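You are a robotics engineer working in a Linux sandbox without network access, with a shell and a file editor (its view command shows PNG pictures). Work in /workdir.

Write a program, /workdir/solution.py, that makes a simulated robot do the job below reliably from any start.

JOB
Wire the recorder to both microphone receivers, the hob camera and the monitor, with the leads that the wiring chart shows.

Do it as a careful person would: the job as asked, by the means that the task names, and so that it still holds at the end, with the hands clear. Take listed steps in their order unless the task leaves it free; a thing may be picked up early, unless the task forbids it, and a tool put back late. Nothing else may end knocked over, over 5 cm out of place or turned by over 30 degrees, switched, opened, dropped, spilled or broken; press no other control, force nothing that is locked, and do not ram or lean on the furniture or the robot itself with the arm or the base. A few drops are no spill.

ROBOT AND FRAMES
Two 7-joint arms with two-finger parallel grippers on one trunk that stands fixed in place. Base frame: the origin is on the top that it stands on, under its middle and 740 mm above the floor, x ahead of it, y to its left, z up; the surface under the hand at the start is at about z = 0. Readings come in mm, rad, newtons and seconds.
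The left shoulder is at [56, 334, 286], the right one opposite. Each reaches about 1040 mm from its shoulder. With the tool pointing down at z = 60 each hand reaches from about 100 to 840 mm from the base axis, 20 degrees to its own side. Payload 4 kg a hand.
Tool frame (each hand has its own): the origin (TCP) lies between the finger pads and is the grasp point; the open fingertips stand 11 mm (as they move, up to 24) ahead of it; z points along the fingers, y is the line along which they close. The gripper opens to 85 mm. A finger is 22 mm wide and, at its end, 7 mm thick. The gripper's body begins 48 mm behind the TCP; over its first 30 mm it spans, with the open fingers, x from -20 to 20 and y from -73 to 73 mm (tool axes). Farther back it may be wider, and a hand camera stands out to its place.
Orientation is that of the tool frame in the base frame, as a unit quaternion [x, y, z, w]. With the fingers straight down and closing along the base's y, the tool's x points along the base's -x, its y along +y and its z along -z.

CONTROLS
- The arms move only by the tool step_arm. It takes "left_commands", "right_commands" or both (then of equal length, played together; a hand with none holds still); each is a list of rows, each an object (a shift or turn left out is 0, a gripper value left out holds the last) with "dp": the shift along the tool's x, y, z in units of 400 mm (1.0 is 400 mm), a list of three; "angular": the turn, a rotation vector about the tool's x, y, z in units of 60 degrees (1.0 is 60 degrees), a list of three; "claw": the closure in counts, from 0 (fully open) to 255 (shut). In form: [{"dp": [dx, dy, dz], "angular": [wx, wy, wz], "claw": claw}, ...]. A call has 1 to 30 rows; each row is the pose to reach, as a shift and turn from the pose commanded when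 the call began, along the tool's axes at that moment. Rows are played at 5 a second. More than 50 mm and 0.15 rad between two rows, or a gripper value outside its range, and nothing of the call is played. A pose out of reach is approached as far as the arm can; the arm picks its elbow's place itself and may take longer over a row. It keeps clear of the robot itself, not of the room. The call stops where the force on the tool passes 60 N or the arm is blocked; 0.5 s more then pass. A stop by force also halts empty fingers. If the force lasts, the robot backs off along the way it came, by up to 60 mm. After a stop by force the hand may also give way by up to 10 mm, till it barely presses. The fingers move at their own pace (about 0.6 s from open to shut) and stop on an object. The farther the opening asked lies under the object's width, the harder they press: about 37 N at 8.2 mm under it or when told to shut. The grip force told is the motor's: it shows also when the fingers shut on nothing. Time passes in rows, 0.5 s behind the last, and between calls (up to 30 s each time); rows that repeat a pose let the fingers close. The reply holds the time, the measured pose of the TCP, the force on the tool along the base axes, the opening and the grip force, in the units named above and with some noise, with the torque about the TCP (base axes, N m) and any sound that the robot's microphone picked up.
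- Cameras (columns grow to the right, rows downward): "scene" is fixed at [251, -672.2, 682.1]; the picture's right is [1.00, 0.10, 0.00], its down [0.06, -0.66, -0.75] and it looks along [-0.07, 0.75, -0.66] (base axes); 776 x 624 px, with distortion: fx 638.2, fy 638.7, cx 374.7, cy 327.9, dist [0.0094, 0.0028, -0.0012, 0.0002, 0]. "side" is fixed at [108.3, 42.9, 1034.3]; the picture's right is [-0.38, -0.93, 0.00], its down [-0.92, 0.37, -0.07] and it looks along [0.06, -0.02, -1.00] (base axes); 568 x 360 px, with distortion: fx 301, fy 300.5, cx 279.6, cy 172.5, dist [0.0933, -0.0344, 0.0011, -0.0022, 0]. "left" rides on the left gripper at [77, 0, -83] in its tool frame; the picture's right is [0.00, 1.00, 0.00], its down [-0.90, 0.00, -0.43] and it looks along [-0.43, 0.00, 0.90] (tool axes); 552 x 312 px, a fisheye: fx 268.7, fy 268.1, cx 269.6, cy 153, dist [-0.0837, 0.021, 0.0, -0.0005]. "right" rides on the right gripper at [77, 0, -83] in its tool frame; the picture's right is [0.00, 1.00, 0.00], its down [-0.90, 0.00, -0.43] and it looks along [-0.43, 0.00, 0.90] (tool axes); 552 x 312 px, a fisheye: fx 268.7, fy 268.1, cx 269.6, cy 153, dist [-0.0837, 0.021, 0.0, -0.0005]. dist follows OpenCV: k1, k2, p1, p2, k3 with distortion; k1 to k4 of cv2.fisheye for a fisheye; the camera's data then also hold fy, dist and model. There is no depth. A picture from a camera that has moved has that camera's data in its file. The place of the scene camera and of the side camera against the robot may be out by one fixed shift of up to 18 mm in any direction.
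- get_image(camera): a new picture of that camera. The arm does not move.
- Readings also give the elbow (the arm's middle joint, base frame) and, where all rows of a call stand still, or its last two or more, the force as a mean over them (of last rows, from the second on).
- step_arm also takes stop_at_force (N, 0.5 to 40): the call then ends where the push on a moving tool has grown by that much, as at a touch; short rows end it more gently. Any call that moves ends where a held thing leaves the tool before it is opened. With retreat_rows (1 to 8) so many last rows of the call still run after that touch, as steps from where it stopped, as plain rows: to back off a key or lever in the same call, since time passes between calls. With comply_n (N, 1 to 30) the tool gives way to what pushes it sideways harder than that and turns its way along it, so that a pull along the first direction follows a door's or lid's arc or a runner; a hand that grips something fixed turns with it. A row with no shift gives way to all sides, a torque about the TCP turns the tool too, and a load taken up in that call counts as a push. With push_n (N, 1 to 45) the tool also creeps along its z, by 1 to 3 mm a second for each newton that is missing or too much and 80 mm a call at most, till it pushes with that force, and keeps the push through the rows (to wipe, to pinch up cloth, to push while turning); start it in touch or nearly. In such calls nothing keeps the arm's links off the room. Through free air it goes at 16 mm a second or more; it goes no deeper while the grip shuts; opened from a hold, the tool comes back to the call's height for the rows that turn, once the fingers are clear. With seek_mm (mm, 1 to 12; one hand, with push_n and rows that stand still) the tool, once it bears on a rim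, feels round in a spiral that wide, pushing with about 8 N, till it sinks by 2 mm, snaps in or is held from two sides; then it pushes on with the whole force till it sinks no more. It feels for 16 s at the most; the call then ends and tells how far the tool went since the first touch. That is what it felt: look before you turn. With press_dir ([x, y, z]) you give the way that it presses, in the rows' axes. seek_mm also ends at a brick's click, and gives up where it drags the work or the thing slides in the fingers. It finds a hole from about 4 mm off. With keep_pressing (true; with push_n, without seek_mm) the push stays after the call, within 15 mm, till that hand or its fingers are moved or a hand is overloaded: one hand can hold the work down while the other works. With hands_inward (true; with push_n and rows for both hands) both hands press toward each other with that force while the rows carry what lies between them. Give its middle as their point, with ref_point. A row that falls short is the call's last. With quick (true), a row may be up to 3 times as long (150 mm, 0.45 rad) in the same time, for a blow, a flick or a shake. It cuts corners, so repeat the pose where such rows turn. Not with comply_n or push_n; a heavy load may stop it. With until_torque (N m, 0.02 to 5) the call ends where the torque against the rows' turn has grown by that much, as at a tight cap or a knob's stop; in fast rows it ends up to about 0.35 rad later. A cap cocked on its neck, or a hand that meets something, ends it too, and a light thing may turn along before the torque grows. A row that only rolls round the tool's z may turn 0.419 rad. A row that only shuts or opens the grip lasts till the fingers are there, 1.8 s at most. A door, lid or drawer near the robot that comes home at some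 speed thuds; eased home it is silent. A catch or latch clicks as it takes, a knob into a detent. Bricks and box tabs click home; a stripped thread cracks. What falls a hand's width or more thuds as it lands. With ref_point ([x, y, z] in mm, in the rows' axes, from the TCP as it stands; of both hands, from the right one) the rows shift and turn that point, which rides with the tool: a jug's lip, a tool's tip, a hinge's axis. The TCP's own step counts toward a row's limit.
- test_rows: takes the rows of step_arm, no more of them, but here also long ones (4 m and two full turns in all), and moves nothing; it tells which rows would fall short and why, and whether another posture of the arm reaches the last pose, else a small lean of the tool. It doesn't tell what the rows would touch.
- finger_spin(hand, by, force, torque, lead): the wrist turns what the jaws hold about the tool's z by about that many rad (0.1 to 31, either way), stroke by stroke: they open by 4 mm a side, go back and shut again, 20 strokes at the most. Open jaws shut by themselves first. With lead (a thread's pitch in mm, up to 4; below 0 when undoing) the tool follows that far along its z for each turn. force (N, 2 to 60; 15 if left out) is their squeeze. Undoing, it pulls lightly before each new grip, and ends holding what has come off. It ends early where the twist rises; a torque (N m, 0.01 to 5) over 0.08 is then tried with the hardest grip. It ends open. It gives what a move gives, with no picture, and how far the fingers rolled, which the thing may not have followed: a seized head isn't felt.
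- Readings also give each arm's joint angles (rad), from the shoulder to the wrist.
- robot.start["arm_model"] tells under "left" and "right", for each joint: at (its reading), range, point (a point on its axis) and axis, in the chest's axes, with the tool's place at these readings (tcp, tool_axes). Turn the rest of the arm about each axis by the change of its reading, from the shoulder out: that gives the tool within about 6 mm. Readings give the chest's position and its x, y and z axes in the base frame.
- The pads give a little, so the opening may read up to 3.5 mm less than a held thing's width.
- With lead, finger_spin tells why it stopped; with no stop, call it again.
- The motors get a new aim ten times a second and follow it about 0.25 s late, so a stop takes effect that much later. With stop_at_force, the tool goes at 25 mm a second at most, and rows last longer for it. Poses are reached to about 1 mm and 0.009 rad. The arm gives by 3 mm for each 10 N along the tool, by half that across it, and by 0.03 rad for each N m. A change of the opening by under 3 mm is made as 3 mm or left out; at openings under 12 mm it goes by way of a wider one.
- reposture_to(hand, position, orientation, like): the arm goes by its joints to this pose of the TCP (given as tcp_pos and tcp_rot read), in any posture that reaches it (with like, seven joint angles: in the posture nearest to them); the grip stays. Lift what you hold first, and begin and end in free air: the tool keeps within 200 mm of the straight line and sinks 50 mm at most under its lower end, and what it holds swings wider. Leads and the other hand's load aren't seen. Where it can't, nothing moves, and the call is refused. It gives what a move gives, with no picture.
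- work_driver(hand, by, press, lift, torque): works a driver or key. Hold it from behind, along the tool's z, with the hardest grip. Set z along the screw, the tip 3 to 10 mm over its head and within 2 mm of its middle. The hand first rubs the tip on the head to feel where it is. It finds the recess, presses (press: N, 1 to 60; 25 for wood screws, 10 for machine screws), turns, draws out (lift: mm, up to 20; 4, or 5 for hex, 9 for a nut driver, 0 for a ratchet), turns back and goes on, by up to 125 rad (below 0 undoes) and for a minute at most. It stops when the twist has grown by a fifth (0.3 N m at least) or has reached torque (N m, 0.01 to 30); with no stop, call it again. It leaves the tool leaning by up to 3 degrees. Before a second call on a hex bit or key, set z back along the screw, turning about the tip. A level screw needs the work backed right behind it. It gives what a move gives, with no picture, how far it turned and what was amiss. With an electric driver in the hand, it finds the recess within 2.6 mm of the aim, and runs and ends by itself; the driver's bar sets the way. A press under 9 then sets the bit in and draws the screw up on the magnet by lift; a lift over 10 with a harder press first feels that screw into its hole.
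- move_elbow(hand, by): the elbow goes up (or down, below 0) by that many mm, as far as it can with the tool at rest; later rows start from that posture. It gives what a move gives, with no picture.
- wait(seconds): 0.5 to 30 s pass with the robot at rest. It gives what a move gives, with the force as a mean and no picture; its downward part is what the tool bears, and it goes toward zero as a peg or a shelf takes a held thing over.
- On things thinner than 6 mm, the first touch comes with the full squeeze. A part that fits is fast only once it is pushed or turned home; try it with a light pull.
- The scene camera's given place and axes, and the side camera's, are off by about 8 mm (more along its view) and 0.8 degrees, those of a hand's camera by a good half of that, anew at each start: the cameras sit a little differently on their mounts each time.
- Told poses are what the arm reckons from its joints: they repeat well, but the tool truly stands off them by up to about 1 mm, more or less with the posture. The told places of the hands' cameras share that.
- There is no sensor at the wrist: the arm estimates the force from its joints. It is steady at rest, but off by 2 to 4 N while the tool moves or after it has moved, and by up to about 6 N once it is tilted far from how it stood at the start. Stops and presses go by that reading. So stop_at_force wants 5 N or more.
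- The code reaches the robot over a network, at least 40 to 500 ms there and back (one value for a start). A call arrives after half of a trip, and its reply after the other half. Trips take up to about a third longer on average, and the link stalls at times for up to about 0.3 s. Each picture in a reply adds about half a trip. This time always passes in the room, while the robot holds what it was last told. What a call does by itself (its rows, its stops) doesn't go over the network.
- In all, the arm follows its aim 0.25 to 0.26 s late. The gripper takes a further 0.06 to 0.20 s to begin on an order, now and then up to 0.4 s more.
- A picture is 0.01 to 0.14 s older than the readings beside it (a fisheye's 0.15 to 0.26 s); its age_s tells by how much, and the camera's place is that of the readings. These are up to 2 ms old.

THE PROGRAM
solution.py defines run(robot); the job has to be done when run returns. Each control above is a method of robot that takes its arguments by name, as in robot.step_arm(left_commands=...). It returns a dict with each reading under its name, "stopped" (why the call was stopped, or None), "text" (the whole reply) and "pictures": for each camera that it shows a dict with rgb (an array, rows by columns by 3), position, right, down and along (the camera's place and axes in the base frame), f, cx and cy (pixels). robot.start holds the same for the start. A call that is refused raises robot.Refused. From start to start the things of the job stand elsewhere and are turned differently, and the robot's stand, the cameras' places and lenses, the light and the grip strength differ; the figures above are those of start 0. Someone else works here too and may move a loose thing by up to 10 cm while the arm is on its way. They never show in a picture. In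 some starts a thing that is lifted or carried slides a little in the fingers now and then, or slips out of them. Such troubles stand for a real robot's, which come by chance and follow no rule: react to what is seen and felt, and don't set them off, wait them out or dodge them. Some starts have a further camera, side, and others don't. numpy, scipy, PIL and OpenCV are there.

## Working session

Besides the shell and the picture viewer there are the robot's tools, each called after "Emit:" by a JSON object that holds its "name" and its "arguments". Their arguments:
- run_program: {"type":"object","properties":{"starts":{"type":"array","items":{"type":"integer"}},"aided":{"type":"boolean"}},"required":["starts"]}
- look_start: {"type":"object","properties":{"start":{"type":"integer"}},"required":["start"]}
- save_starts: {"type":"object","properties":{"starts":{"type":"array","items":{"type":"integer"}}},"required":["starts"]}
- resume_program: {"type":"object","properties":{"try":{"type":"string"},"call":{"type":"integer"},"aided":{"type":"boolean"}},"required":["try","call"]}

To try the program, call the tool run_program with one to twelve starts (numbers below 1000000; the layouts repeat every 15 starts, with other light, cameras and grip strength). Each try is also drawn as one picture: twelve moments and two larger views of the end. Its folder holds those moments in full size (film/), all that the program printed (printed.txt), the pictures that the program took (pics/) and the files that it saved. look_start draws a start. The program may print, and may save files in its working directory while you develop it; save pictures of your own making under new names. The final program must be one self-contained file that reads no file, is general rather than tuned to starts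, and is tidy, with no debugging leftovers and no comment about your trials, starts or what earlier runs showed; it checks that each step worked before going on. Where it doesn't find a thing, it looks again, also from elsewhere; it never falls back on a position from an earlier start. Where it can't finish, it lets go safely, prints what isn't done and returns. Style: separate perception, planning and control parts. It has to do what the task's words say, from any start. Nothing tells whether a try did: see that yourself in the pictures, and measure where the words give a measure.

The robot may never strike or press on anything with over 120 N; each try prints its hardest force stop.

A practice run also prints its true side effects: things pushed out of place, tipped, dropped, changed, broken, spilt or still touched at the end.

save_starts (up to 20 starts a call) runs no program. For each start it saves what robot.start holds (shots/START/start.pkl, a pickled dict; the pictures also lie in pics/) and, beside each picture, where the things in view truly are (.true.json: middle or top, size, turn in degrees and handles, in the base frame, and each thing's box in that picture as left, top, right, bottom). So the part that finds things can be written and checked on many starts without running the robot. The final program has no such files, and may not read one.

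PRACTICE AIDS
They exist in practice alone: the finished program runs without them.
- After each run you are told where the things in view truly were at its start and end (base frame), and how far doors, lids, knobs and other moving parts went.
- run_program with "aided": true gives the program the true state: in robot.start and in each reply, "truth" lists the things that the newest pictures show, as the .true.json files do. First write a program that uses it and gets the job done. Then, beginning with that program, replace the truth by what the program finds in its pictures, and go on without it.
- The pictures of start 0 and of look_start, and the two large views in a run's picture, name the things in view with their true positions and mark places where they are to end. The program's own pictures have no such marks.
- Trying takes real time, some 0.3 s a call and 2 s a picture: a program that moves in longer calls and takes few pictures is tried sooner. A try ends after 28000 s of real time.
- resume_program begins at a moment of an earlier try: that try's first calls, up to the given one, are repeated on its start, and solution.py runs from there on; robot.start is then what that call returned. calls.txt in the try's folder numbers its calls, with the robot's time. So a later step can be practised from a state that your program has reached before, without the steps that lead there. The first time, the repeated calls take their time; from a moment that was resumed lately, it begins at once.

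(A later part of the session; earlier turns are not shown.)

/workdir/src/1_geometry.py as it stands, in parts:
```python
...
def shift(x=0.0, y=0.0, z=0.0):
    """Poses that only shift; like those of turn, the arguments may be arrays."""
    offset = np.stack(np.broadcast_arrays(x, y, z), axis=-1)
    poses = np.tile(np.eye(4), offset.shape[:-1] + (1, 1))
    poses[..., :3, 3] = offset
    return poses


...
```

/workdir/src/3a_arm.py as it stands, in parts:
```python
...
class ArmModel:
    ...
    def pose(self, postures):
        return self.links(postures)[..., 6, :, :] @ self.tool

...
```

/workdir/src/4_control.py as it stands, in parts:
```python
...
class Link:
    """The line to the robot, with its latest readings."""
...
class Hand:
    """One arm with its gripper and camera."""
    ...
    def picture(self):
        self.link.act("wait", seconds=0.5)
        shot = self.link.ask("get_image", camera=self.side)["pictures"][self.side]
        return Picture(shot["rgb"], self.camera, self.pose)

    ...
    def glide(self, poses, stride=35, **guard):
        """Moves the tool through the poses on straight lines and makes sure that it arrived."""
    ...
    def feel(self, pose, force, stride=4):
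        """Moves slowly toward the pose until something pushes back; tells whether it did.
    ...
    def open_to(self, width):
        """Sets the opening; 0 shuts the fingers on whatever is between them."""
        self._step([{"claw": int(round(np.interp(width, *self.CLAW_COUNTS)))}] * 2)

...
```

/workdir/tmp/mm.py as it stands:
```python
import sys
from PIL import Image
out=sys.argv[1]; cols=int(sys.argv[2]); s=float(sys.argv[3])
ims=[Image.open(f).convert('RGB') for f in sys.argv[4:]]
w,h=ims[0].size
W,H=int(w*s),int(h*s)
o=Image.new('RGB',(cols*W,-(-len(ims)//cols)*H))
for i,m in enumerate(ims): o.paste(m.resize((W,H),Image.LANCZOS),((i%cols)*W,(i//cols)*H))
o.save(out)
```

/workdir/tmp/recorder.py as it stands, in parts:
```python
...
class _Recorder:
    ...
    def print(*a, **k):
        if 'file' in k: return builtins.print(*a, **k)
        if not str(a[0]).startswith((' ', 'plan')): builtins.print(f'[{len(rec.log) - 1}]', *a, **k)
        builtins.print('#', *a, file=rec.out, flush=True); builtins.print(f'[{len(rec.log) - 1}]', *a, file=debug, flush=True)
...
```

View /workdir/tmp/v.png

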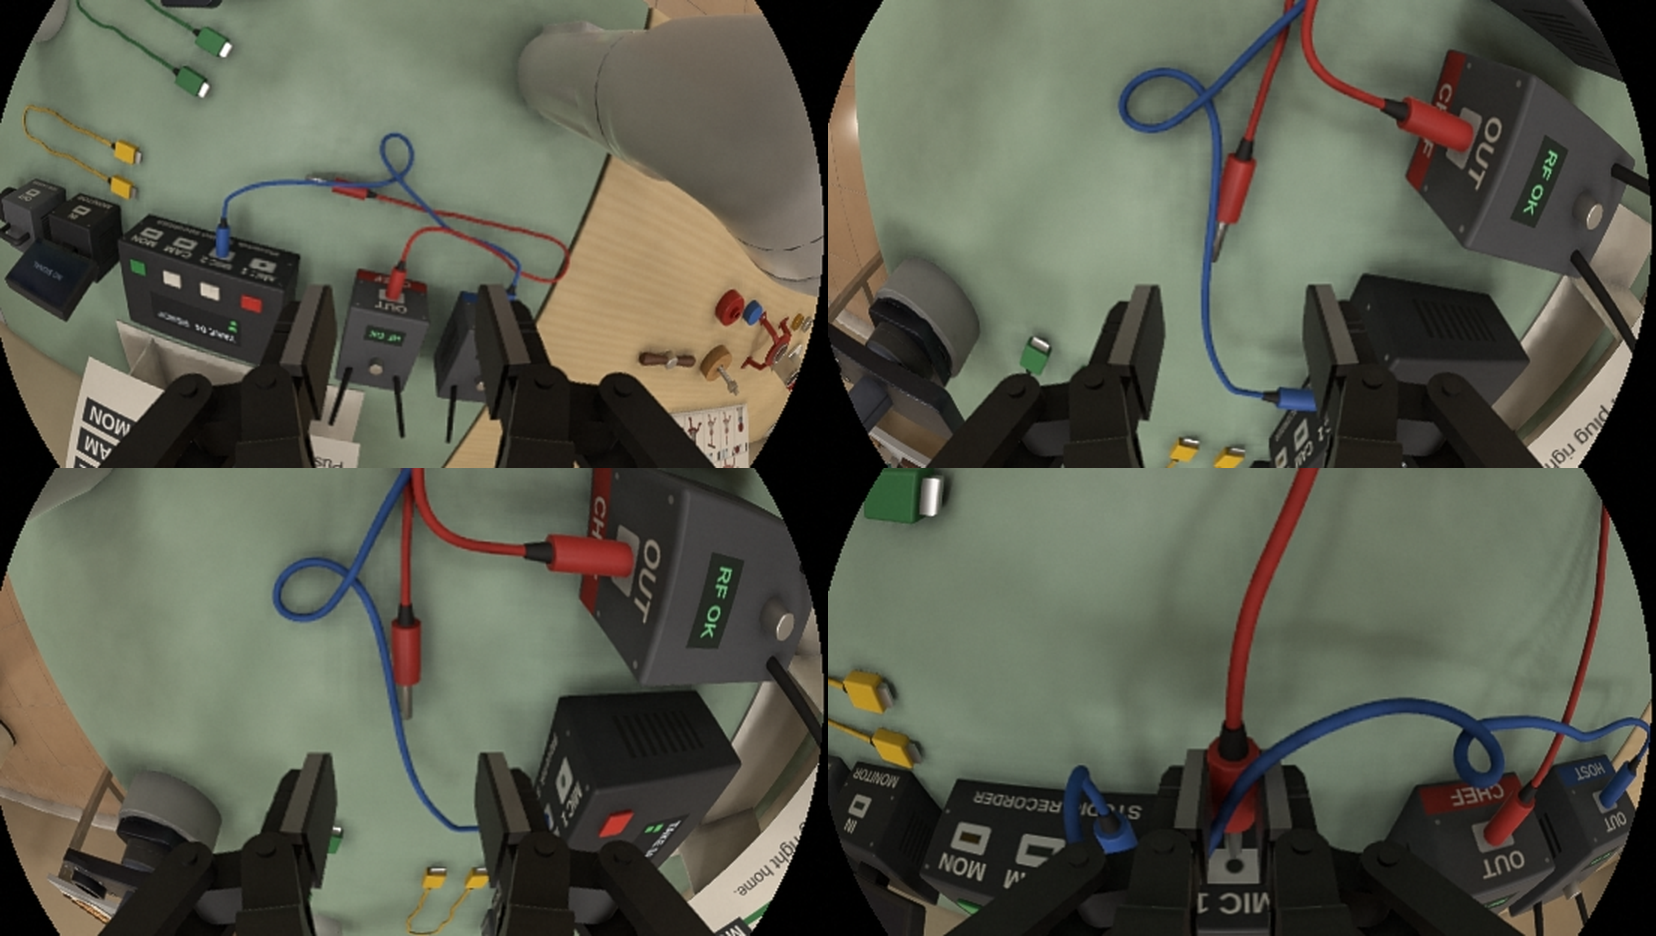

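```bash
cd /workdir && cat src/2b_plugs.py
```

```text
# ======================================================================================
# Perception: plugs and cables
# ======================================================================================

CABLE_STEP = 5
LYING = 13              # a cable that is no higher than this counts as lying on the table
CLOSE_LOOK = 270        # from within this distance a picture settles what lies at a place
WORST_FIT = 0.21


@dataclass(eq=False)
class Plug:
    """A plug that lies on the table, with points along its cable from the sleeve on, or that sits in a socket."""
    colour: str
    shape: PlugShape
    pose: np.ndarray
    doubt: float = 0.0
    sure: bool = True       # not so for one that is partly covered, and shows only some marks of a plug
    cable: np.ndarray = None
    socket: str = None

    @property
    def place(self):
        return self.pose[:2, 3]

    @property
    def tail(self):
        return place(self.pose, [[-BODY_HALF - RELIEF, 0, 0]])[0]

    def is_at(self, other):
        """Whether the two are of one colour and overlap, and so must be the same plug."""
        own, others = (place(plug.pose, [(x, 0, 0) for x in (-10, 0, 10)])[:, :2] for plug in (self, other))
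        return self.colour == other.colour and np.linalg.norm(own[:, None] - others, axis=2).min() < 10


def ring(x, half_width, half_height, corners):
    """The corners of a cross-section of a plug: four for a box, more for a round part."""
    angles = (np.arange(corners) + 0.5) * 2 * np.pi / corners
    across = np.column_stack([half_width * np.cos(angles), half_height * np.sin(angles)]) / np.cos(np.pi / corners)
    return np.column_stack([np.full(corners, x), across])


def body_core(shape):
    """The corners of a plug's body with its rounded edges taken off."""
    halves = np.array([shape.width, shape.height]) / 2 - EDGE_RADIUS
    return np.vstack([ring(end * (BODY_HALF - EDGE_RADIUS), *halves, 16 if shape.round else 4) for end in (-1, 1)])


SLEEVE = np.vstack([ring(-BODY_HALF, 4.5, 4.5, 8), ring(-BODY_HALF - RELIEF - 8, 3.5, 3.5, 8)])


def depth_inside(picture, points, pixels):
    """How many pixels inside the outline round the points each of the pixels lies."""
    corners = picture.project(points)
    hull = corners[cv2.convexHull(np.float32(corners), returnPoints=False)[:, 0]]
    inward = unit((np.roll(hull, -1, axis=0) - hull) @ np.array([[0, 1], [-1, 0]]))
    return (pixels @ inward.T - (hull * inward).sum(axis=1)).min(axis=1)


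def pixels_round(picture, shape, pose, margin):
    """The pixels of a plug's body and of a rim round it, margin mm wide, and the pixels per mm there."""
    scale = picture.camera.focus[0] / picture.distance(pose[:3, 3])
    column, row = np.round(picture.project(pose[:3, 3])).astype(int)
    reach = int(scale * (BODY_HALF + 8 + margin)) + 2
    rows, columns = picture.rgb.shape[:2]
    pixels = np.column_stack(grid(np.arange(max(column - reach, 0), min(column + reach, columns)),
                                  np.arange(max(row - reach, 0), min(row + reach, rows))))
    depth = depth_inside(picture, place(pose, body_core(shape)), pixels)
    return pixels[depth > -(margin + EDGE_RADIUS) * scale - 1], scale


def painted(picture, image, plugs, value, margin):
    """A copy of the image with the plugs' bodies painted over."""
    image = image.copy()
    for plug in plugs:
        columns, rows = pixels_round(picture, plug.shape, plug.pose, margin)[0].T
        image[rows, columns] = value
    return image


def fit_body(picture, strength, shape, pose):
    """Fits a lying plug's body to an image of its colour, in which hidden pixels are NaN.

    Gives the pose and how much of the colour's contrast stays unexplained. Colour outside
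    the body counts less than colour that is missing in it, as it may be a cable's.
    """
    core = body_core(shape)
    pixels, scale = pixels_round(picture, shape, pose, 4.5)
    seen = strength[pixels[:, 1], pixels[:, 0]]
    usable = (depth_inside(picture, place(pose, SLEEVE), pixels) < -1) & ~np.isnan(seen)
    if usable.sum() < max(40, 0.35 * len(pixels)):
        return pose, np.inf
    pixels, seen = pixels[usable], np.minimum(seen[usable] / max(np.percentile(seen[usable], 85), 0.5), 1)

    def moved(values):
        return pose @ shift(values[0], values[1]) @ turn("z", values[2] / BODY_HALF)

    def misfit(values):
        depth = depth_inside(picture, place(moved(values), core), pixels) + EDGE_RADIUS * scale
        missing = 0.5 + 0.5 * np.tanh((depth + values[3]) / 1.3) - seen
        return np.r_[np.maximum(missing, 0.7 * missing), 0.02 * values[:3], 2 * (values[3] + 0.1)]

    result = optimize.least_squares(misfit, np.zeros(4), max_nfev=15, ftol=1e-3)
    return moved(result.x), np.sqrt(np.mean(result.fun[:-4] ** 2))


def sleeve_darkness(picture, pose):
    """How much darker than its surroundings the place is where a plug at the pose has its sleeve."""
    sleeve = place(pose, level_plane(-BODY_HALF - np.arange(4, 9), (-1, 0, 1), 1))
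    ground = place(pose, level_plane(np.arange(-20, 21, 5), (-18, 18), -5))
    grey = picture.rgb.max(axis=2)
    return 1 - np.percentile(picture.sample(sleeve, grey), 35) / (np.percentile(picture.sample(ground, grey), 75) + 1)


def tail_evidence(picture, strength, pose):
    """The sleeve's darkness, and how fully a cable of the colour leads on from there."""
    fan = place(pose @ shift(-BODY_HALF - RELIEF) @ turn("z", rad(np.arange(-40, 41, 8))),
                [(-distance, 0, -1) for distance in range(3, 16, 2)])
    return sleeve_darkness(picture, pose), np.nan_to_num(picture.sample(fan, strength), nan=0.3).mean(axis=1).max()


def shows_ends(picture, pose, margin=0):
    """Whether the picture has both places in it where a plug's sleeve could be."""
    return picture.shows(place(pose, [(way * (BODY_HALF + RELIEF + margin), 0, 0) for way in (-1, 1)])).all()


def fit_lying_plug(picture, strength, guess):
    """Refines a guess at a plug and tells its tip from its back; gives None where it is no plug."""
    if not shows_ends(picture, guess.pose):
        return None
    pose = max((guess.pose, guess.pose @ turn("z", np.pi)), key=lambda way: sum(tail_evidence(picture, strength, way)))
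    for _ in range(2):
        pose, unexplained = fit_body(picture, strength, guess.shape, pose)
    darkness, cable = tail_evidence(picture, strength, pose)
    sure = guess.sure and unexplained < WORST_FIT and darkness > 0.15 and darkness + cable > 0.5
    if sure or unexplained < 1.5 * WORST_FIT and cable > 0.2:
        return Plug(guess.colour, guess.shape, pose, unexplained * picture.distance(pose[:3, 3]), sure)
    return None


def footprint_probes(shape):
    """Points inside a plug's footprint and round it, with what its colour counts at each."""
    spread, ends = np.linspace(-1, 1, 5), np.array([-1, 1])
    along, across = spread * (BODY_HALF - 2), spread * (shape.width / 2 - 2)
    inside = np.column_stack(grid(along, across))
    rim = np.vstack([np.column_stack(grid(along, ends * (shape.width / 2 + 2.5))),
                     np.column_stack(grid(ends * (BODY_HALF + 3), across))])
    return np.vstack([inside, rim]), np.r_[np.full(len(inside), 1 / len(inside)), np.full(len(rim), -0.8 / len(rim))]


def find_along(picture, colour, shape, pose, offsets):
    """Which of the offsets a plug lies ahead of the pose on its own axis, or None where the picture shows none there.

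    Seen from behind and above, its colour begins at the black sleeve and ends at the body's front edge.
    """
    strength = np.minimum(tint(picture.rgb, picture.camera.ground, colour) / 0.6, 1)
    top, poses = shape.height / 2, pose @ shift(offsets)

    def share(xs, ys, z):
        return picture.sample(place(poses, level_plane(xs, ys, z).reshape(-1, 3)), strength).mean(axis=1)

    body = share(np.arange(0.5 - BODY_HALF, BODY_HALF), np.array([-0.3, 0, 0.3]) * shape.width, top - 0.5)
    beside = np.arange(0.5, 5)
    front = share(BODY_HALF - beside, (-2, 0, 2), top) - share(BODY_HALF + beside, (-2, 0, 2), top)
    back = share(beside - BODY_HALF, (-1, 0, 1), 4.5) - share(-BODY_HALF - beside, (-1, 0, 1), 4.5)
    best = np.argmax(2 * body + front + back)
    return offsets[best] if body[best] > 0.6 and front[best] + back[best] > 0.4 else None


class Ground:
    """A grid over the table in front of the devices."""
    CELL = 1.5

    def __init__(self, sockets):
        self.sockets = sockets
        places = np.array([socket.pose[:2, 3] for socket in sockets.values()])
        self.front = places[:, 0].min()
        self.xs = np.arange(-60, self.front + 60, self.CELL)
        self.ys = np.arange(places[:, 1].min() - 230, places[:, 1].max() + 230, self.CELL)
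        self.open_cells = self.is_open(self.plane(0))

    def plane(self, height):
        return level_plane(self.xs, self.ys, height)

    def is_open(self, points):
        """Whether the points are on the grid and in no device."""
        x, y = points[..., 0], points[..., 1]
        free = (self.xs[0] <= x) & (x <= self.xs[-1]) & (self.ys[0] <= y) & (y <= self.ys[-1])
        for socket in self.sockets.values():
            behind, beside, _ = np.moveaxis(place(inverse(socket.pose), points), -1, 0)
            free &= (behind < -1.5) | (np.abs(beside) > 44)
        return free


class Look:
    """One picture of the table, with an image of each colour (NaN where that is hidden) and the plugs that it shows."""
    HEADINGS = rad(np.arange(0, 180, 10))

    def __init__(self, picture, ground, shapes, inserted, on_edge=()):
        """on_edge lists the plugs that the fingers have felt to stand on their edge."""
        self.picture = picture
        self.ground = ground
        self.on_edge = on_edge
        self.searched = ndimage.binary_erosion(self.shows(ground.plane(6)), iterations=8) & ground.open_cells
        tints = {colour: tint(picture.rgb, picture.camera.ground, colour) for colour in shapes}
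        strongest = np.max(list(tints.values()), axis=0)
        self.strengths, self.plugs = {}, []
        for colour, own in tints.items():
            mixed = (foreign_tint(picture.rgb, picture.camera.ground, colour) > 0.3) & (own < 0.5)
            covered = ndimage.binary_dilation(strongest > np.maximum(own, 0.4))
            covered |= mixed & ndimage.binary_dilation(covered, iterations=6)
            self.strengths[colour] = painted(picture, np.where(covered, np.nan, own), inserted, np.nan, 1.5)
            self.plugs += self._find_plugs(colour, shapes[colour])

    def shows(self, points):
        return self.picture.shows(points) & (self.picture.distance(points) < 1.7 * self.picture.eye[2])

    def refutes(self, plug):
        """Whether this is a close look that shows the bare table where the plug is said to lie.

        Of a plug that is not sure, it is enough that the look finds none there.
        """
        picture = self.picture
        body = place(plug.pose, level_plane(np.arange(-12, 13, 4), (-3, 0, 3), 0))
        if picture.distance(plug.pose[:3, 3]) > CLOSE_LOOK or not picture.shows(body).all():
            return False
        if not plug.sure:
            return shows_ends(picture, plug.pose, margin=8) and not any(map(plug.is_at, self.plugs))
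        rgb = picture.sample(body)
        lit = rgb.mean(axis=2) > 0.45 * np.median(picture.rgb)
        return np.mean(lit & (np.linalg.norm(chroma(rgb) - picture.camera.ground, axis=2) < 0.2)) > 0.55

    def _guess(self, strength, colour, shape):
        """The place and heading at which the shape's footprint matches the colour best, with its score."""
        fullness = np.nan_to_num(np.minimum(strength / 0.65, 1), nan=0.4)
        half = 0.3 * shape.height if shape.round else shape.height / 2 - 1.5
        footprint = self.ground.open_cells * np.minimum(
            *(self.picture.sample(self.ground.plane(shape.height / 2 + way * half), fullness) for way in (-1, 1)))
        cells = np.argwhere((cv2.blur(footprint, (7, 7)) > 0.46) & self.searched)[:8000]
        if not len(cells):
            return 0, None
        probes, weights = footprint_probes(shape)
        turned = probes @ turn("z", -self.HEADINGS)[:, :2, :2] / self.ground.CELL
        spots = np.float32(cells[:, None] + turned.reshape(-1, 2))[..., ::-1].copy()
        scores = cv2.remap(footprint, spots, None, cv2.INTER_LINEAR).reshape(len(cells), -1, len(probes)) @ weights
        cell, heading = np.unravel_index(np.argmax(scores), scores.shape)
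        x, y = self.ground.xs[cells[cell, 0]], self.ground.ys[cells[cell, 1]]
        pose = shift(x, y, shape.height / 2) @ turn("z", self.HEADINGS[heading])
        return scores.max(), Plug(colour, shape, pose)

    def _hidden_share(self, strength, plug):
        columns, rows = pixels_round(self.picture, plug.shape, plug.pose, -1)[0].T
        return np.isnan(strength[rows, columns]).mean() if len(rows) else 0

    def _find_plugs(self, colour, kind):
        """Guesses at the plugs one by one, and then fits each with the others out of account."""
        strength, guesses = self.strengths[colour], []
        for _ in range(3):
            rest = painted(self.picture, strength, guesses, 0, -0.5)
            score, guess = self._guess(rest, colour, kind)
            if kind is VIDEO:
                edge_score, edge_guess = self._guess(rest, colour, VIDEO_ON_EDGE)
                if edge_score > score + 0.05 or edge_guess and any(map(edge_guess.is_at, self.on_edge)):
                    score, guess = max(score, edge_score), edge_guess
            hidden = self._hidden_share(strength, guess) if guess else 0
            if score < max(0.55 - hidden, 0.22):
                break
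            guess.sure = score > 0.55 - 0.3 * min(hidden, 0.5)
            guesses.append(guess)
        fits = [fit_lying_plug(self.picture, painted(self.picture, strength, set(guesses) - {guess}, np.nan, 0), guess)
                for guess in guesses]
        return [plug for plug in fits if plug]

    def cable_rays(self, strength):
        """The rays through the middle lines of thin stripes in an image of a colour."""
        radius = CABLE_RADIUS * self.picture.camera.focus[0] / self.picture.eye[2]
        stripes = ndimage.gaussian_filter(strength, 0.55 * radius) - ndimage.gaussian_filter(strength, 2 * radius)
        middle = (stripes > 0.12) & (stripes > 0.88 * ndimage.maximum_filter(stripes, 3)) & (strength > 0.25)
        rays = self.picture.rays(np.argwhere(middle)[:, ::-1])
        rays = rays[rays[:, 2] < -0.45]
        return rays[self.picture.shows(self.picture.eye + rays)][:20000]


class Table:
    """What is known of the leads: the plugs in sockets, and the loose plugs and cables seen since the last move."""
    HEIGHTS = np.arange(2.5, 96, 3)
    UNSEEN = 0.3        # how much it speaks for a cable that a look can't see its place

    def __init__(self, sockets, shapes):
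        """shapes tells the kind of plug for each colour."""
        self.sockets = sockets
        self.shapes = shapes
        self.ground = Ground(sockets)
        self.inserted = {}
        self.last_seen = {}     # for each colour, where along the row of devices
        self.on_edge = []       # plugs that the fingers have felt to stand on their edge
        self.looks = []
        self._combine()

    def forget(self, but_last=False):
        """Drops the looks once things have moved."""
        self.looks = self.looks[-1:] if but_last else []
        self._combine()

    def loose(self, colour):
        return [plug for plug in self.plugs if plug.colour == colour]

    def missing(self, colour):
        """Whether a plug of the lead is neither in a socket nor seen on the table."""
        return sum(plug.colour == colour for plug in [*self.inserted.values(), *self.plugs]) < 2

    def unexplored(self, colour):
        """The place where most of the lead's cable lies that no close look has shown, or None."""
        points = self.cables[colour]
        points = points[points[:, 2] < 2 * LYING]
        for look in self.looks:
            points = points[(look.picture.distance(points) > CLOSE_LOOK) | ~look.picture.shows(points)]
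        if len(points) < 20:
            return None
        return points[np.argmax(KDTree(points).query_ball_point(points, 25, return_length=True))]

    def twin(self, plug):
        """The plug at the lead's other end, or None where that is not known."""
        return next((other for other in [*self.inserted.values(), *self.plugs]
                     if other.colour == plug.colour and other is not plug), None)

    def baseline(self, plug):
        """How far apart along the row of devices the looks were that found the plug."""
        return np.ptp([look.picture.eye[1] for look in self.looks if any(map(plug.is_at, look.plugs))])

    def inspect(self, picture, name, colour):
        """Notes the plug that the picture shows in a socket; gives how far it stands out, or None without one."""
        shape = self.sockets[name].shape
        home = self.sockets[name].pose @ shift(-BODY_HALF)
        ahead = find_along(picture, colour, shape, home, np.arange(-shape.tip_length - 4, 6, 0.5))
        self.inserted.pop(name, None)
        if ahead is None or not -shape.tip_length - 2 < ahead < 5:
            return None
        self.inserted[name] = Plug(colour, shape, home @ shift(min(ahead, 0)), socket=name)
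        return -ahead

    def note_width(self, plug, width):
        """Takes in how wide the fingers found a plug to be."""
        self.on_edge = [other for other in self.on_edge if not other.is_at(plug)]
        if plug.shape is VIDEO and abs(width - VIDEO_ON_EDGE.width) < 1.5:
            self.on_edge.append(plug)

    def add(self, picture):
        self.looks.append(Look(picture, self.ground, self.shapes, self.inserted.values(), self.on_edge))
        self._combine()

    def _combine(self):
        """Takes each plug from the look that shows it best, and the cables from all looks together."""
        self.plugs, self.cables = [], {}
        found = [plug for look in self.looks for plug in look.plugs]
        for plug in sorted(found, key=lambda plug: (not plug.sure, plug.doubt)):
            wanted = len(self.loose(plug.colour)) < 2 if plug.sure else self.missing(plug.colour)
            if wanted and not any(map(plug.is_at, self.plugs)) and not any(look.refutes(plug) for look in self.looks):
                self.plugs.append(plug)
        for colour in self.shapes:
            images = {look: painted(look.picture, look.strengths[colour], self.loose(colour), np.nan, 2)
                      for look in self.looks}
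            self.cables[colour] = np.vstack([np.empty((0, 3))] + [self._locate_cable(look, images) for look in images])
        for plug in self.plugs:
            plug.cable = self._trace(plug)
            if not plug.sure:
                reverse = replace(plug, pose=plug.pose @ turn("z", np.pi))
                if len(cable := self._trace(reverse)) > len(plug.cable) + 6:
                    plug.pose, plug.cable = reverse.pose, cable
            self.last_seen[plug.colour] = np.mean([other.place[1] for other in self.loose(plug.colour)])

    def _locate_cable(self, look, images):
        """Puts the cable of one look at the heights where the other looks show it too; in doubt, on the table."""
        eye, rays = look.picture.eye, look.cable_rays(np.nan_to_num(images[look]))
        points = eye + rays[:, None] * ((self.HEIGHTS - eye[2]) / rays[:, 2:])[..., None]
        others = [other for other in self.looks if np.linalg.norm(other.picture.eye - eye) > 50]
        support = np.zeros(points.shape[:2])
        for other in others if len(rays) else []:
            seen = np.where(other.picture.shows(points), other.picture.sample(points, images[other]), np.nan)
            support += np.nan_to_num(np.minimum(seen, 0.7), nan=self.UNSEEN) / len(others)
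        prior = 0.15 * (self.HEIGHTS == self.HEIGHTS[0]) - 0.0012 * self.HEIGHTS
        points = points[np.arange(len(rays)), np.argmax(support + prior, axis=1)]
        return points[self.ground.is_open(points)]

    def _trace(self, plug):
        """Follows a plug's cable over the table, across short gaps, for as long as it is seen to lie there."""
        cable = self.cables[plug.colour]
        lying = KDTree(cable[cable[:, 2] < LYING, :2])
        points, heading, unseen = [plug.tail[:2]], heading_of(plug.pose) + np.pi, 0
        bends = rad(np.arange(-36, 37, 4))
        while len(points) * CABLE_STEP < 300 and unseen < 3:
            ways = np.column_stack([np.cos(heading + bends), np.sin(heading + bends)])
            probes = points[-1] + ways[:, None] * np.arange(3, 13, 1.5)[:, None]
            off = np.minimum(lying.query(probes)[0], 5).mean(axis=1)
            best = np.argmin(off + 0.8 * np.abs(bends))
            unseen = unseen + 1 if off[best] > 3.5 else 0
            heading += bends[best]
            points.append(points[-1] + CABLE_STEP * ways[best])
        return np.array(points[:len(points) - unseen])

    def cable_points(self, without=None):
        """Points of all cables, leaving out the traced one of a loose plug."""
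        cables = dict(self.cables)
        if without is not None and without.cable is not None:
            own = cables[without.colour]
            traced = KDTree(np.vstack([without.place, (without.place + without.cable[0]) / 2, without.cable]))
            cables[without.colour] = own[(traced.query(own[:, :2])[0] > 6.5) | (own[:, 2] > LYING + 6)]
        return np.vstack(list(cables.values()))
```

```bash
cd /workdir && cat src/1_geometry.py | sed -n 1,60p; sed -n 1,120p src/2_perception.py; nproc; ls runs | wc -l; du -sh runs
```

```text
"""Wires the recorder to both microphone receivers, the hob camera and the monitor.

Parts, in order: knowledge of the equipment, geometry, perception, planning, control, the job.
Lengths are in mm, angles in rad, and poses are 4 x 4 matrices in the base frame.
"""
import itertools
import re
from dataclasses import dataclass, replace

import cv2
import numpy as np
from scipy import ndimage, optimize
from scipy.sparse import csgraph
from scipy.spatial import KDTree
from scipy.spatial.transform import Rotation

rad = np.radians
SIDES = ("left", "right")


class Setback(Exception):
    """A step did not work out."""


# ======================================================================================
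# The equipment
# ======================================================================================

@dataclass(frozen=True)
class PlugShape:
    """A kind of plug. Its frame lies in the middle of its body, with x toward the tip."""
    name: str
    width: float
    height: float
    tip_length: float
    tip_width: float
    round: bool


JACK = PlugShape("jack", 15, 15, 30, 6.4, True)
VIDEO = PlugShape("video", 21, 12, 9, 14, False)
VIDEO_ON_EDGE = PlugShape("video, on its edge", 12, 21, 9, 5, False)
BODY_HALF = 17          # half the length of a plug's body
EDGE_RADIUS = 1.2       # of the body's edges
RELIEF = 10             # length of the black sleeve behind the body
CABLE_RADIUS = 2.3
CABLE_LENGTH = 450      # from sleeve to sleeve
SOCKET_HEIGHT = 43
SOCKET_PITCH = 48       # on the recorder
PLATE = (26.5, 18.5)    # the light plate round a socket
SEARCH_RANGE = (240, 400)   # how far before the robot the row of devices is looked for
CHART_BEHIND = 280      # about how far behind the sockets the chart stands

RECORDER_SOCKETS = (("MIC 1", JACK), ("MIC 2", JACK), ("CAM", VIDEO), ("MON", VIDEO))
CHART_ROWS = (("CHEF", "MIC 1"), ("HOST", "MIC 2"), ("CAMERA", "CAM"), ("MONITOR", "MON"))

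# Boxes round the devices: depth from, depth to, half width, top; measured from their sockets.
DEVICE_BOXES = {
    "recorder": ((0, 130, 104, 76), (22, 130, 104, 84)),
    "CHEF": ((0, 115, 41, 79), (55, 115, 41, 97), (75, 140, 58, 160)),


# ======================================================================================
# Perception: pictures, sockets and the chart
# ======================================================================================

class Camera:
    """A hand's fisheye camera. Its mount and its colour cast are refined during the survey."""

    def __init__(self, shot, tool):
        left, _, right = np.linalg.svd(np.array([shot["right"], shot["down"], shot["along"]], float).T)
        self.told_mount = self.mount = inverse(tool) @ frame(shot["position"], left @ right)
        self.focus = np.array([shot["f"], shot.get("fy", shot["f"])], float)
        self.middle = np.array([shot["cx"], shot["cy"]], float)
        self.lens = np.array(shot["dist"][:4], float)
        self.ground = np.zeros(2)       # the chroma of the table top

    def bend(self, angle):
        """How far from the picture's middle a ray at this angle falls, in focal lengths."""
        return angle * np.polyval([*self.lens[::-1], 1], angle ** 2)


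class Picture:
    """A picture of a hand's camera, with the pose that the tool had."""

    def __init__(self, rgb, camera, tool):
        self.rgb = np.asarray(rgb, np.float32)
        self.camera = camera
        self.tool = tool

    @property
    def pose(self):
        return self.tool @ self.camera.mount

    @property
    def eye(self):
        return self.pose[:3, 3]

    def seen(self, points):
        return (np.asarray(points, float) - self.eye) @ self.pose[:3, :3]

    def project(self, points):
        seen = self.seen(points)
        off_axis = np.hypot(seen[..., 0], seen[..., 1]) + 1e-9
        bent = self.camera.bend(np.arctan2(off_axis, seen[..., 2]))
        return seen[..., :2] * (bent / off_axis)[..., None] * self.camera.focus + self.camera.middle

    def rays(self, pixels):
        """The directions in which the pixels look."""
        outward = (pixels - self.camera.middle) / self.camera.focus + 1e-9
        angles = np.linspace(0, 1.4, 200)
        angle = np.interp(np.linalg.norm(outward, axis=1), self.camera.bend(angles), angles)[:, None]
        return np.hstack([np.sin(angle) * unit(outward), np.cos(angle)]) @ self.pose[:3, :3].T

    def distance(self, point):
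        return np.linalg.norm(point - self.eye, axis=-1)

    def shows(self, points):
        """Whether the points fall into the part of the picture that neither the rim nor the fingers hide."""
        column, row = np.moveaxis(self.project(points) - self.camera.middle, -1, 0)
        return (np.hypot(column, row) < 262) & (row > 3 - self.camera.middle[1]) & (row < 32)

    def sample(self, points, image=None):
        """The image's values at a two-dimensional array of points."""
        pixels = self.project(points).astype(np.float32)
        return cv2.remap(self.rgb if image is None else image, pixels, None, cv2.INTER_LINEAR)


def chroma(rgb):
    logs = np.log(rgb + 6)
    return np.stack([logs[..., 0] - logs[..., 1], logs[..., 2] - logs[..., 1]], axis=-1)


def tint(rgb, ground, colour):
    """How fully each pixel has the colour: 0 on the ground, about 1 on a thing of that colour."""
    full = np.array(COLOURS[colour], np.float32)
    along = (chroma(rgb) - np.float32(ground)) @ unit(full)
    return np.clip((along - 0.8 * foreign_tint(rgb, ground, colour)) / np.linalg.norm(full), 0, 1.2)


def foreign_tint(rgb, ground, colour):
    """How far each pixel's chroma is from any mixture of the colour and the ground."""
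    red, blue = unit(np.array(COLOURS[colour], np.float32))
    return np.abs((chroma(rgb) - np.float32(ground)) @ np.array([-blue, red]))


def upright_plane(x, ys, zs):
    """Points of a plane that faces the robot, with a row for each height."""
    return np.stack(np.broadcast_arrays(x, np.asarray(ys)[None, :], np.asarray(zs)[:, None]), axis=-1)


def level_plane(xs, ys, z):
    return np.stack(np.broadcast_arrays(np.asarray(xs)[:, None], np.asarray(ys)[None, :], z), axis=-1)


@dataclass
class Sighting:
    """A socket's plate, seen in one picture along a ray of the camera's frame."""
    picture: Picture
    ray: np.ndarray
    shape: PlugShape
    score: float

    @property
    def direction(self):
        return self.picture.pose[:3, :3] @ self.ray

    @property
    def point(self):
        eye, direction = self.picture.eye, self.direction
        return eye + direction * (SOCKET_HEIGHT - eye[2]) / direction[2]

    @property
    def sharpness(self):
        """Pixels for each mm of the plate's face, roughly."""
        return self.picture.camera.focus[0] * self.direction[0] / self.picture.distance(self.point)


@dataclass
class Socket:
2
113
5.0G	runs
```

```bash
cd /workdir && cat > tmp/probe1.py <<'E'


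def run(robot):
    robot.start.setdefault("pictures", {})
    class L(Link):
        pass
    link = Link(robot)
    shot = robot.get_image(camera="right")["pictures"]["right"]
    link.reading = dict(robot.wait(seconds=0.5), pictures={"right": shot})
    hand = Hand(link, "right")
    def say(t):
        r = link.reading
        print(t, r["right_tcp_pos"], np.round(hand.pose[:3, 2], 2), r["right_wrist_force"], r["right_width"], r["stopped"])
    say("start")
    robot.get_image(camera="side")
    for z in (160, 200, 240, 280):
        hit = hand.feel(shift(z=z - hand.pose[2, 3]) @ hand.pose, force=7)
        say(f"lift {z}")
        hand.picture()
        if hit:
            break
    hand.glide([shift(z=-25) @ hand.pose])
    say("down")
    hand.open_to(85)
    say("open"); hand.picture()
    hit = hand.feel(shift(z=280 - hand.pose[2, 3]) @ hand.pose, force=7)
    say("lift"); hand.picture()
E
./build.sh tmp/probe1.py; cat build.sh
```

```text
2335 solution.py
#!/bin/bash
# usage: build.sh [extra files appended for development]
cd /workdir; cat src/[1-5]*.py > tmp/main.py; cat tmp/main.py "$@" > solution.py; python -m py_compile solution.py && wc -l solution.py
```

Emit:
{"name": "resume_program", "arguments": {"try": "029_start179", "call": 203}}

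```text
start 179: the program ran to its end; ended at 405 s after 13 calls; force stops 0; side effects: none; picture: runs/031_start179/film.png
truly, at the start (base frame, mm): blue lead middle [286.0, 117.0, 4.0]; blue jack plug middle [290.0, -43.0, 8.0], turned 160.0 degrees; blue jack plug middle [245.0, -26.0, 8.0], turned 160.0 degrees; red lead middle [255.0, 255.0, 3.0]; red jack plug middle [275.0, 99.0, 8.0], turned 179.0 degrees; red jack plug middle [227.0, 100.0, 8.0], turned 179.0 degrees; yellow lead middle [243.0, -272.0, 3.0]; yellow video plug middle [291.0, -132.0, 6.0], turned -9.0 degrees; yellow video plug middle [244.0, -125.0, 6.0], turned -9.0 degrees; green lead middle [73.0, -162.0, 3.0]; green video plug middle [150.0, -36.0, 6.0], turned -22.0 degrees; green video plug middle [105.0, -18.0, 6.0], turned -22.0 degrees; wiring chart middle [618.0, 26.0, 178.0], turned -88.0 degrees
truly, at the end (base frame, mm): blue lead middle [280.0, 165.0, 58.0]; blue jack plug middle [313.0, 345.0, 42.0], turned -89.0 degrees; blue jack plug middle [313.0, 39.0, 42.0], turned -90.0 degrees; red lead middle [165.0, 173.0, 17.0]; red jack plug middle [313.0, 225.0, 42.0], turned -90.0 degrees; red jack plug middle [313.0, 87.0, 42.0], turned -90.0 degrees; yellow lead middle [243.0, -272.0, 3.0]; yellow video plug middle [291.0, -132.0, 6.0], turned -9.0 degrees; yellow video plug middle [244.0, -125.0, 6.0], turned -9.0 degrees; green lead middle [73.0, -162.0, 3.0]; green video plug middle [150.0, -36.0, 6.0], turned -22.0 degrees; green video plug middle [105.0, -18.0, 6.0], turned -22.0 degrees; wiring chart middle [618.0, 26.0, 178.0], turned -88.0 degrees
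start [288.0, 85.8, 124.9] [ 0.25  0.   -0.97] [-0.5, 0.4, 0.0] 44.4 None
lift 160 [287.6, 86.5, 156.6] [ 0.25  0.01 -0.97] [-1.2, 0.9, -5.4] 44.0 stopped in row 9 (right hand): the force on the tool changed by as much as was asked; the commanded pose now lies on the row's line, as far along as the tool got
down [288.2, 85.8, 133.0] [ 0.26 -0.   -0.97] [-0.5, -1.3, 1.2] 44.8 None
open [288.2, 85.8, 133.0] [ 0.26 -0.   -0.97] [-0.4, -1.2, 1.3] 84.8 None
lift [287.5, 86.6, 278.8] [ 0.26 -0.   -0.97] [-1.7, 0.8, 1.4] 84.8 None
```

```bash
cd /workdir && cp tmp/final_v7.py solution.py; P=runs/031_start179/pics; ls $P; python3 tmp/mm.py tmp/v.png 2 1.5 $P/*_right.png
```

```text
243_right.json
243_right.png
245_side.json
245_side.png
248_right.json
248_right.png
253_right.json
253_right.png
256_right.json
256_right.png
```

View /workdir/tmp/v.png

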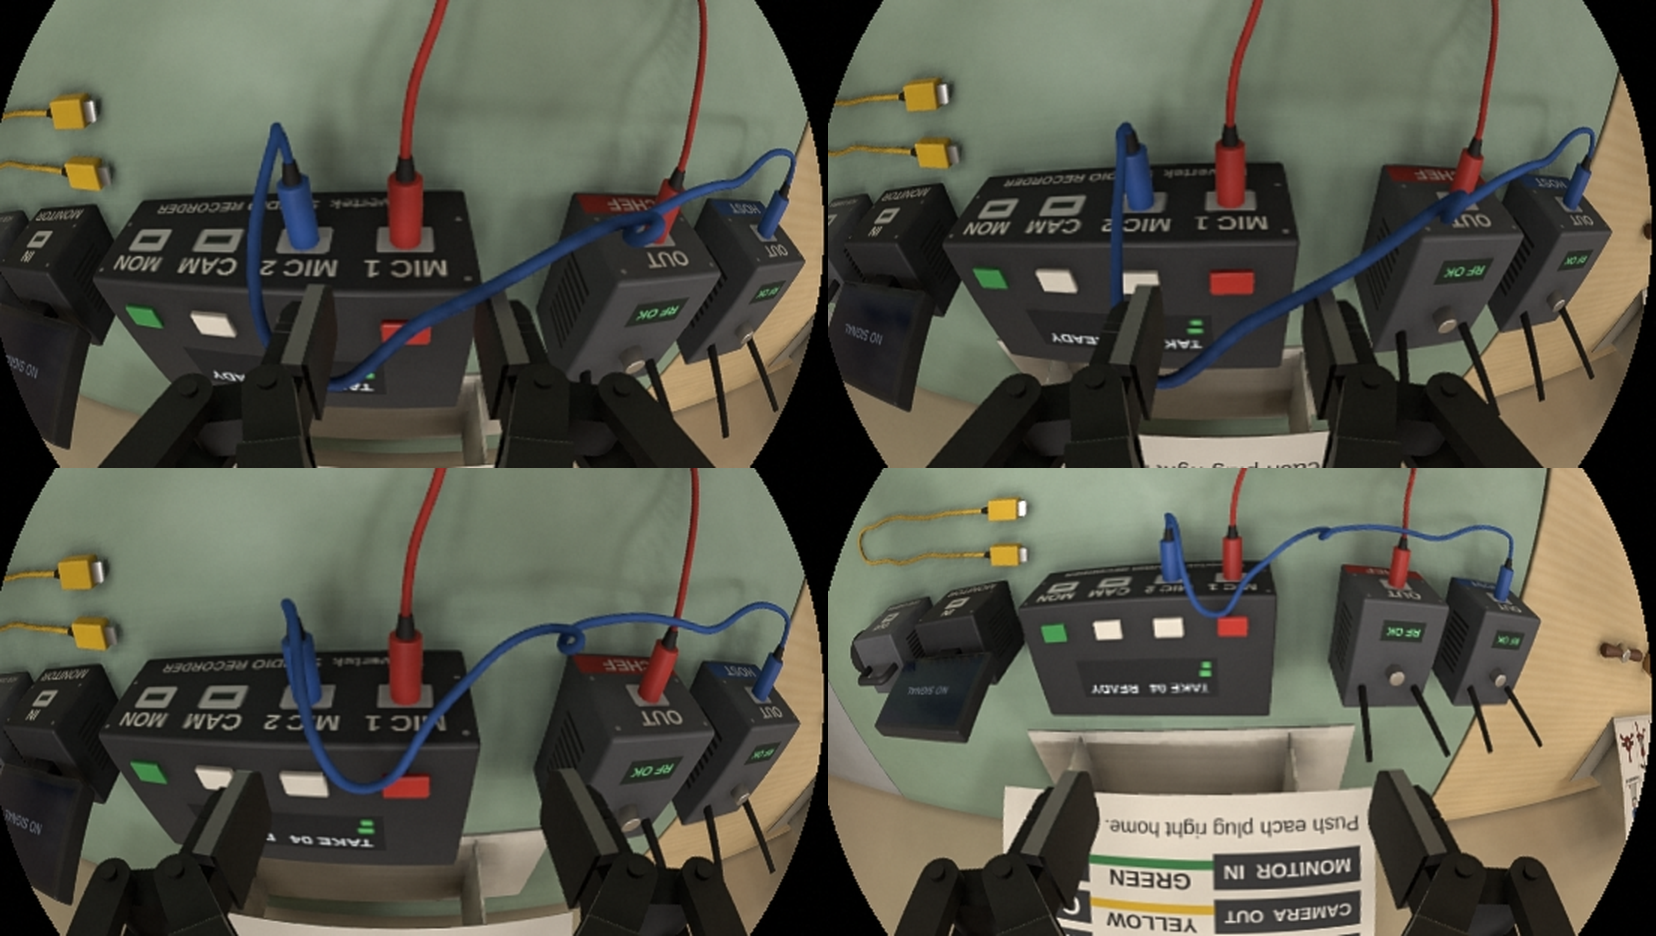

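```bash
cd /workdir && for s in 164 163 186; do ls runs/029_start$s/pics/*.png | tail -3; done > tmp/l.txt; python3 tmp/mm.py tmp/v.png 3 1.05 $(cat tmp/l.txt); sed -n 58,72p src/1_geometry.py; grep -n "Handling\|let_go" src/*.py
```

```text
DEVICE_BOXES = {
    "recorder": ((0, 130, 104, 76), (22, 130, 104, 84)),
    "CHEF": ((0, 115, 41, 79), (55, 115, 41, 97), (75, 140, 58, 160)),
    "HOST": ((0, 115, 41, 79), (55, 115, 41, 97), (75, 140, 58, 160)),
    "CAMERA": ((0, 110, 45, 91), (22, 60, 45, 123), (15, 90, 85, 78)),
    "MONITOR": ((0, 90, 46, 81), (26, 90, 68, 125), (36, 90, 68, 176)),
}

# Colours as (log red/green, log blue/green) against a neutral ground.
COLOURS = {"red": (1.25, 0.05), "blue": (-0.35, 0.7), "yellow": (0.33, -1.2), "green": (-0.6, -0.42)}


# ======================================================================================
# Geometry
# ======================================================================================
src/4_control.py:212:class Handling:
src/4_control.py:314:    def let_go(self):
src/5_job.py:162:        handling = Handling(self.arms.hands[move.side], move)
src/5_job.py:193:            handling.let_go()
```

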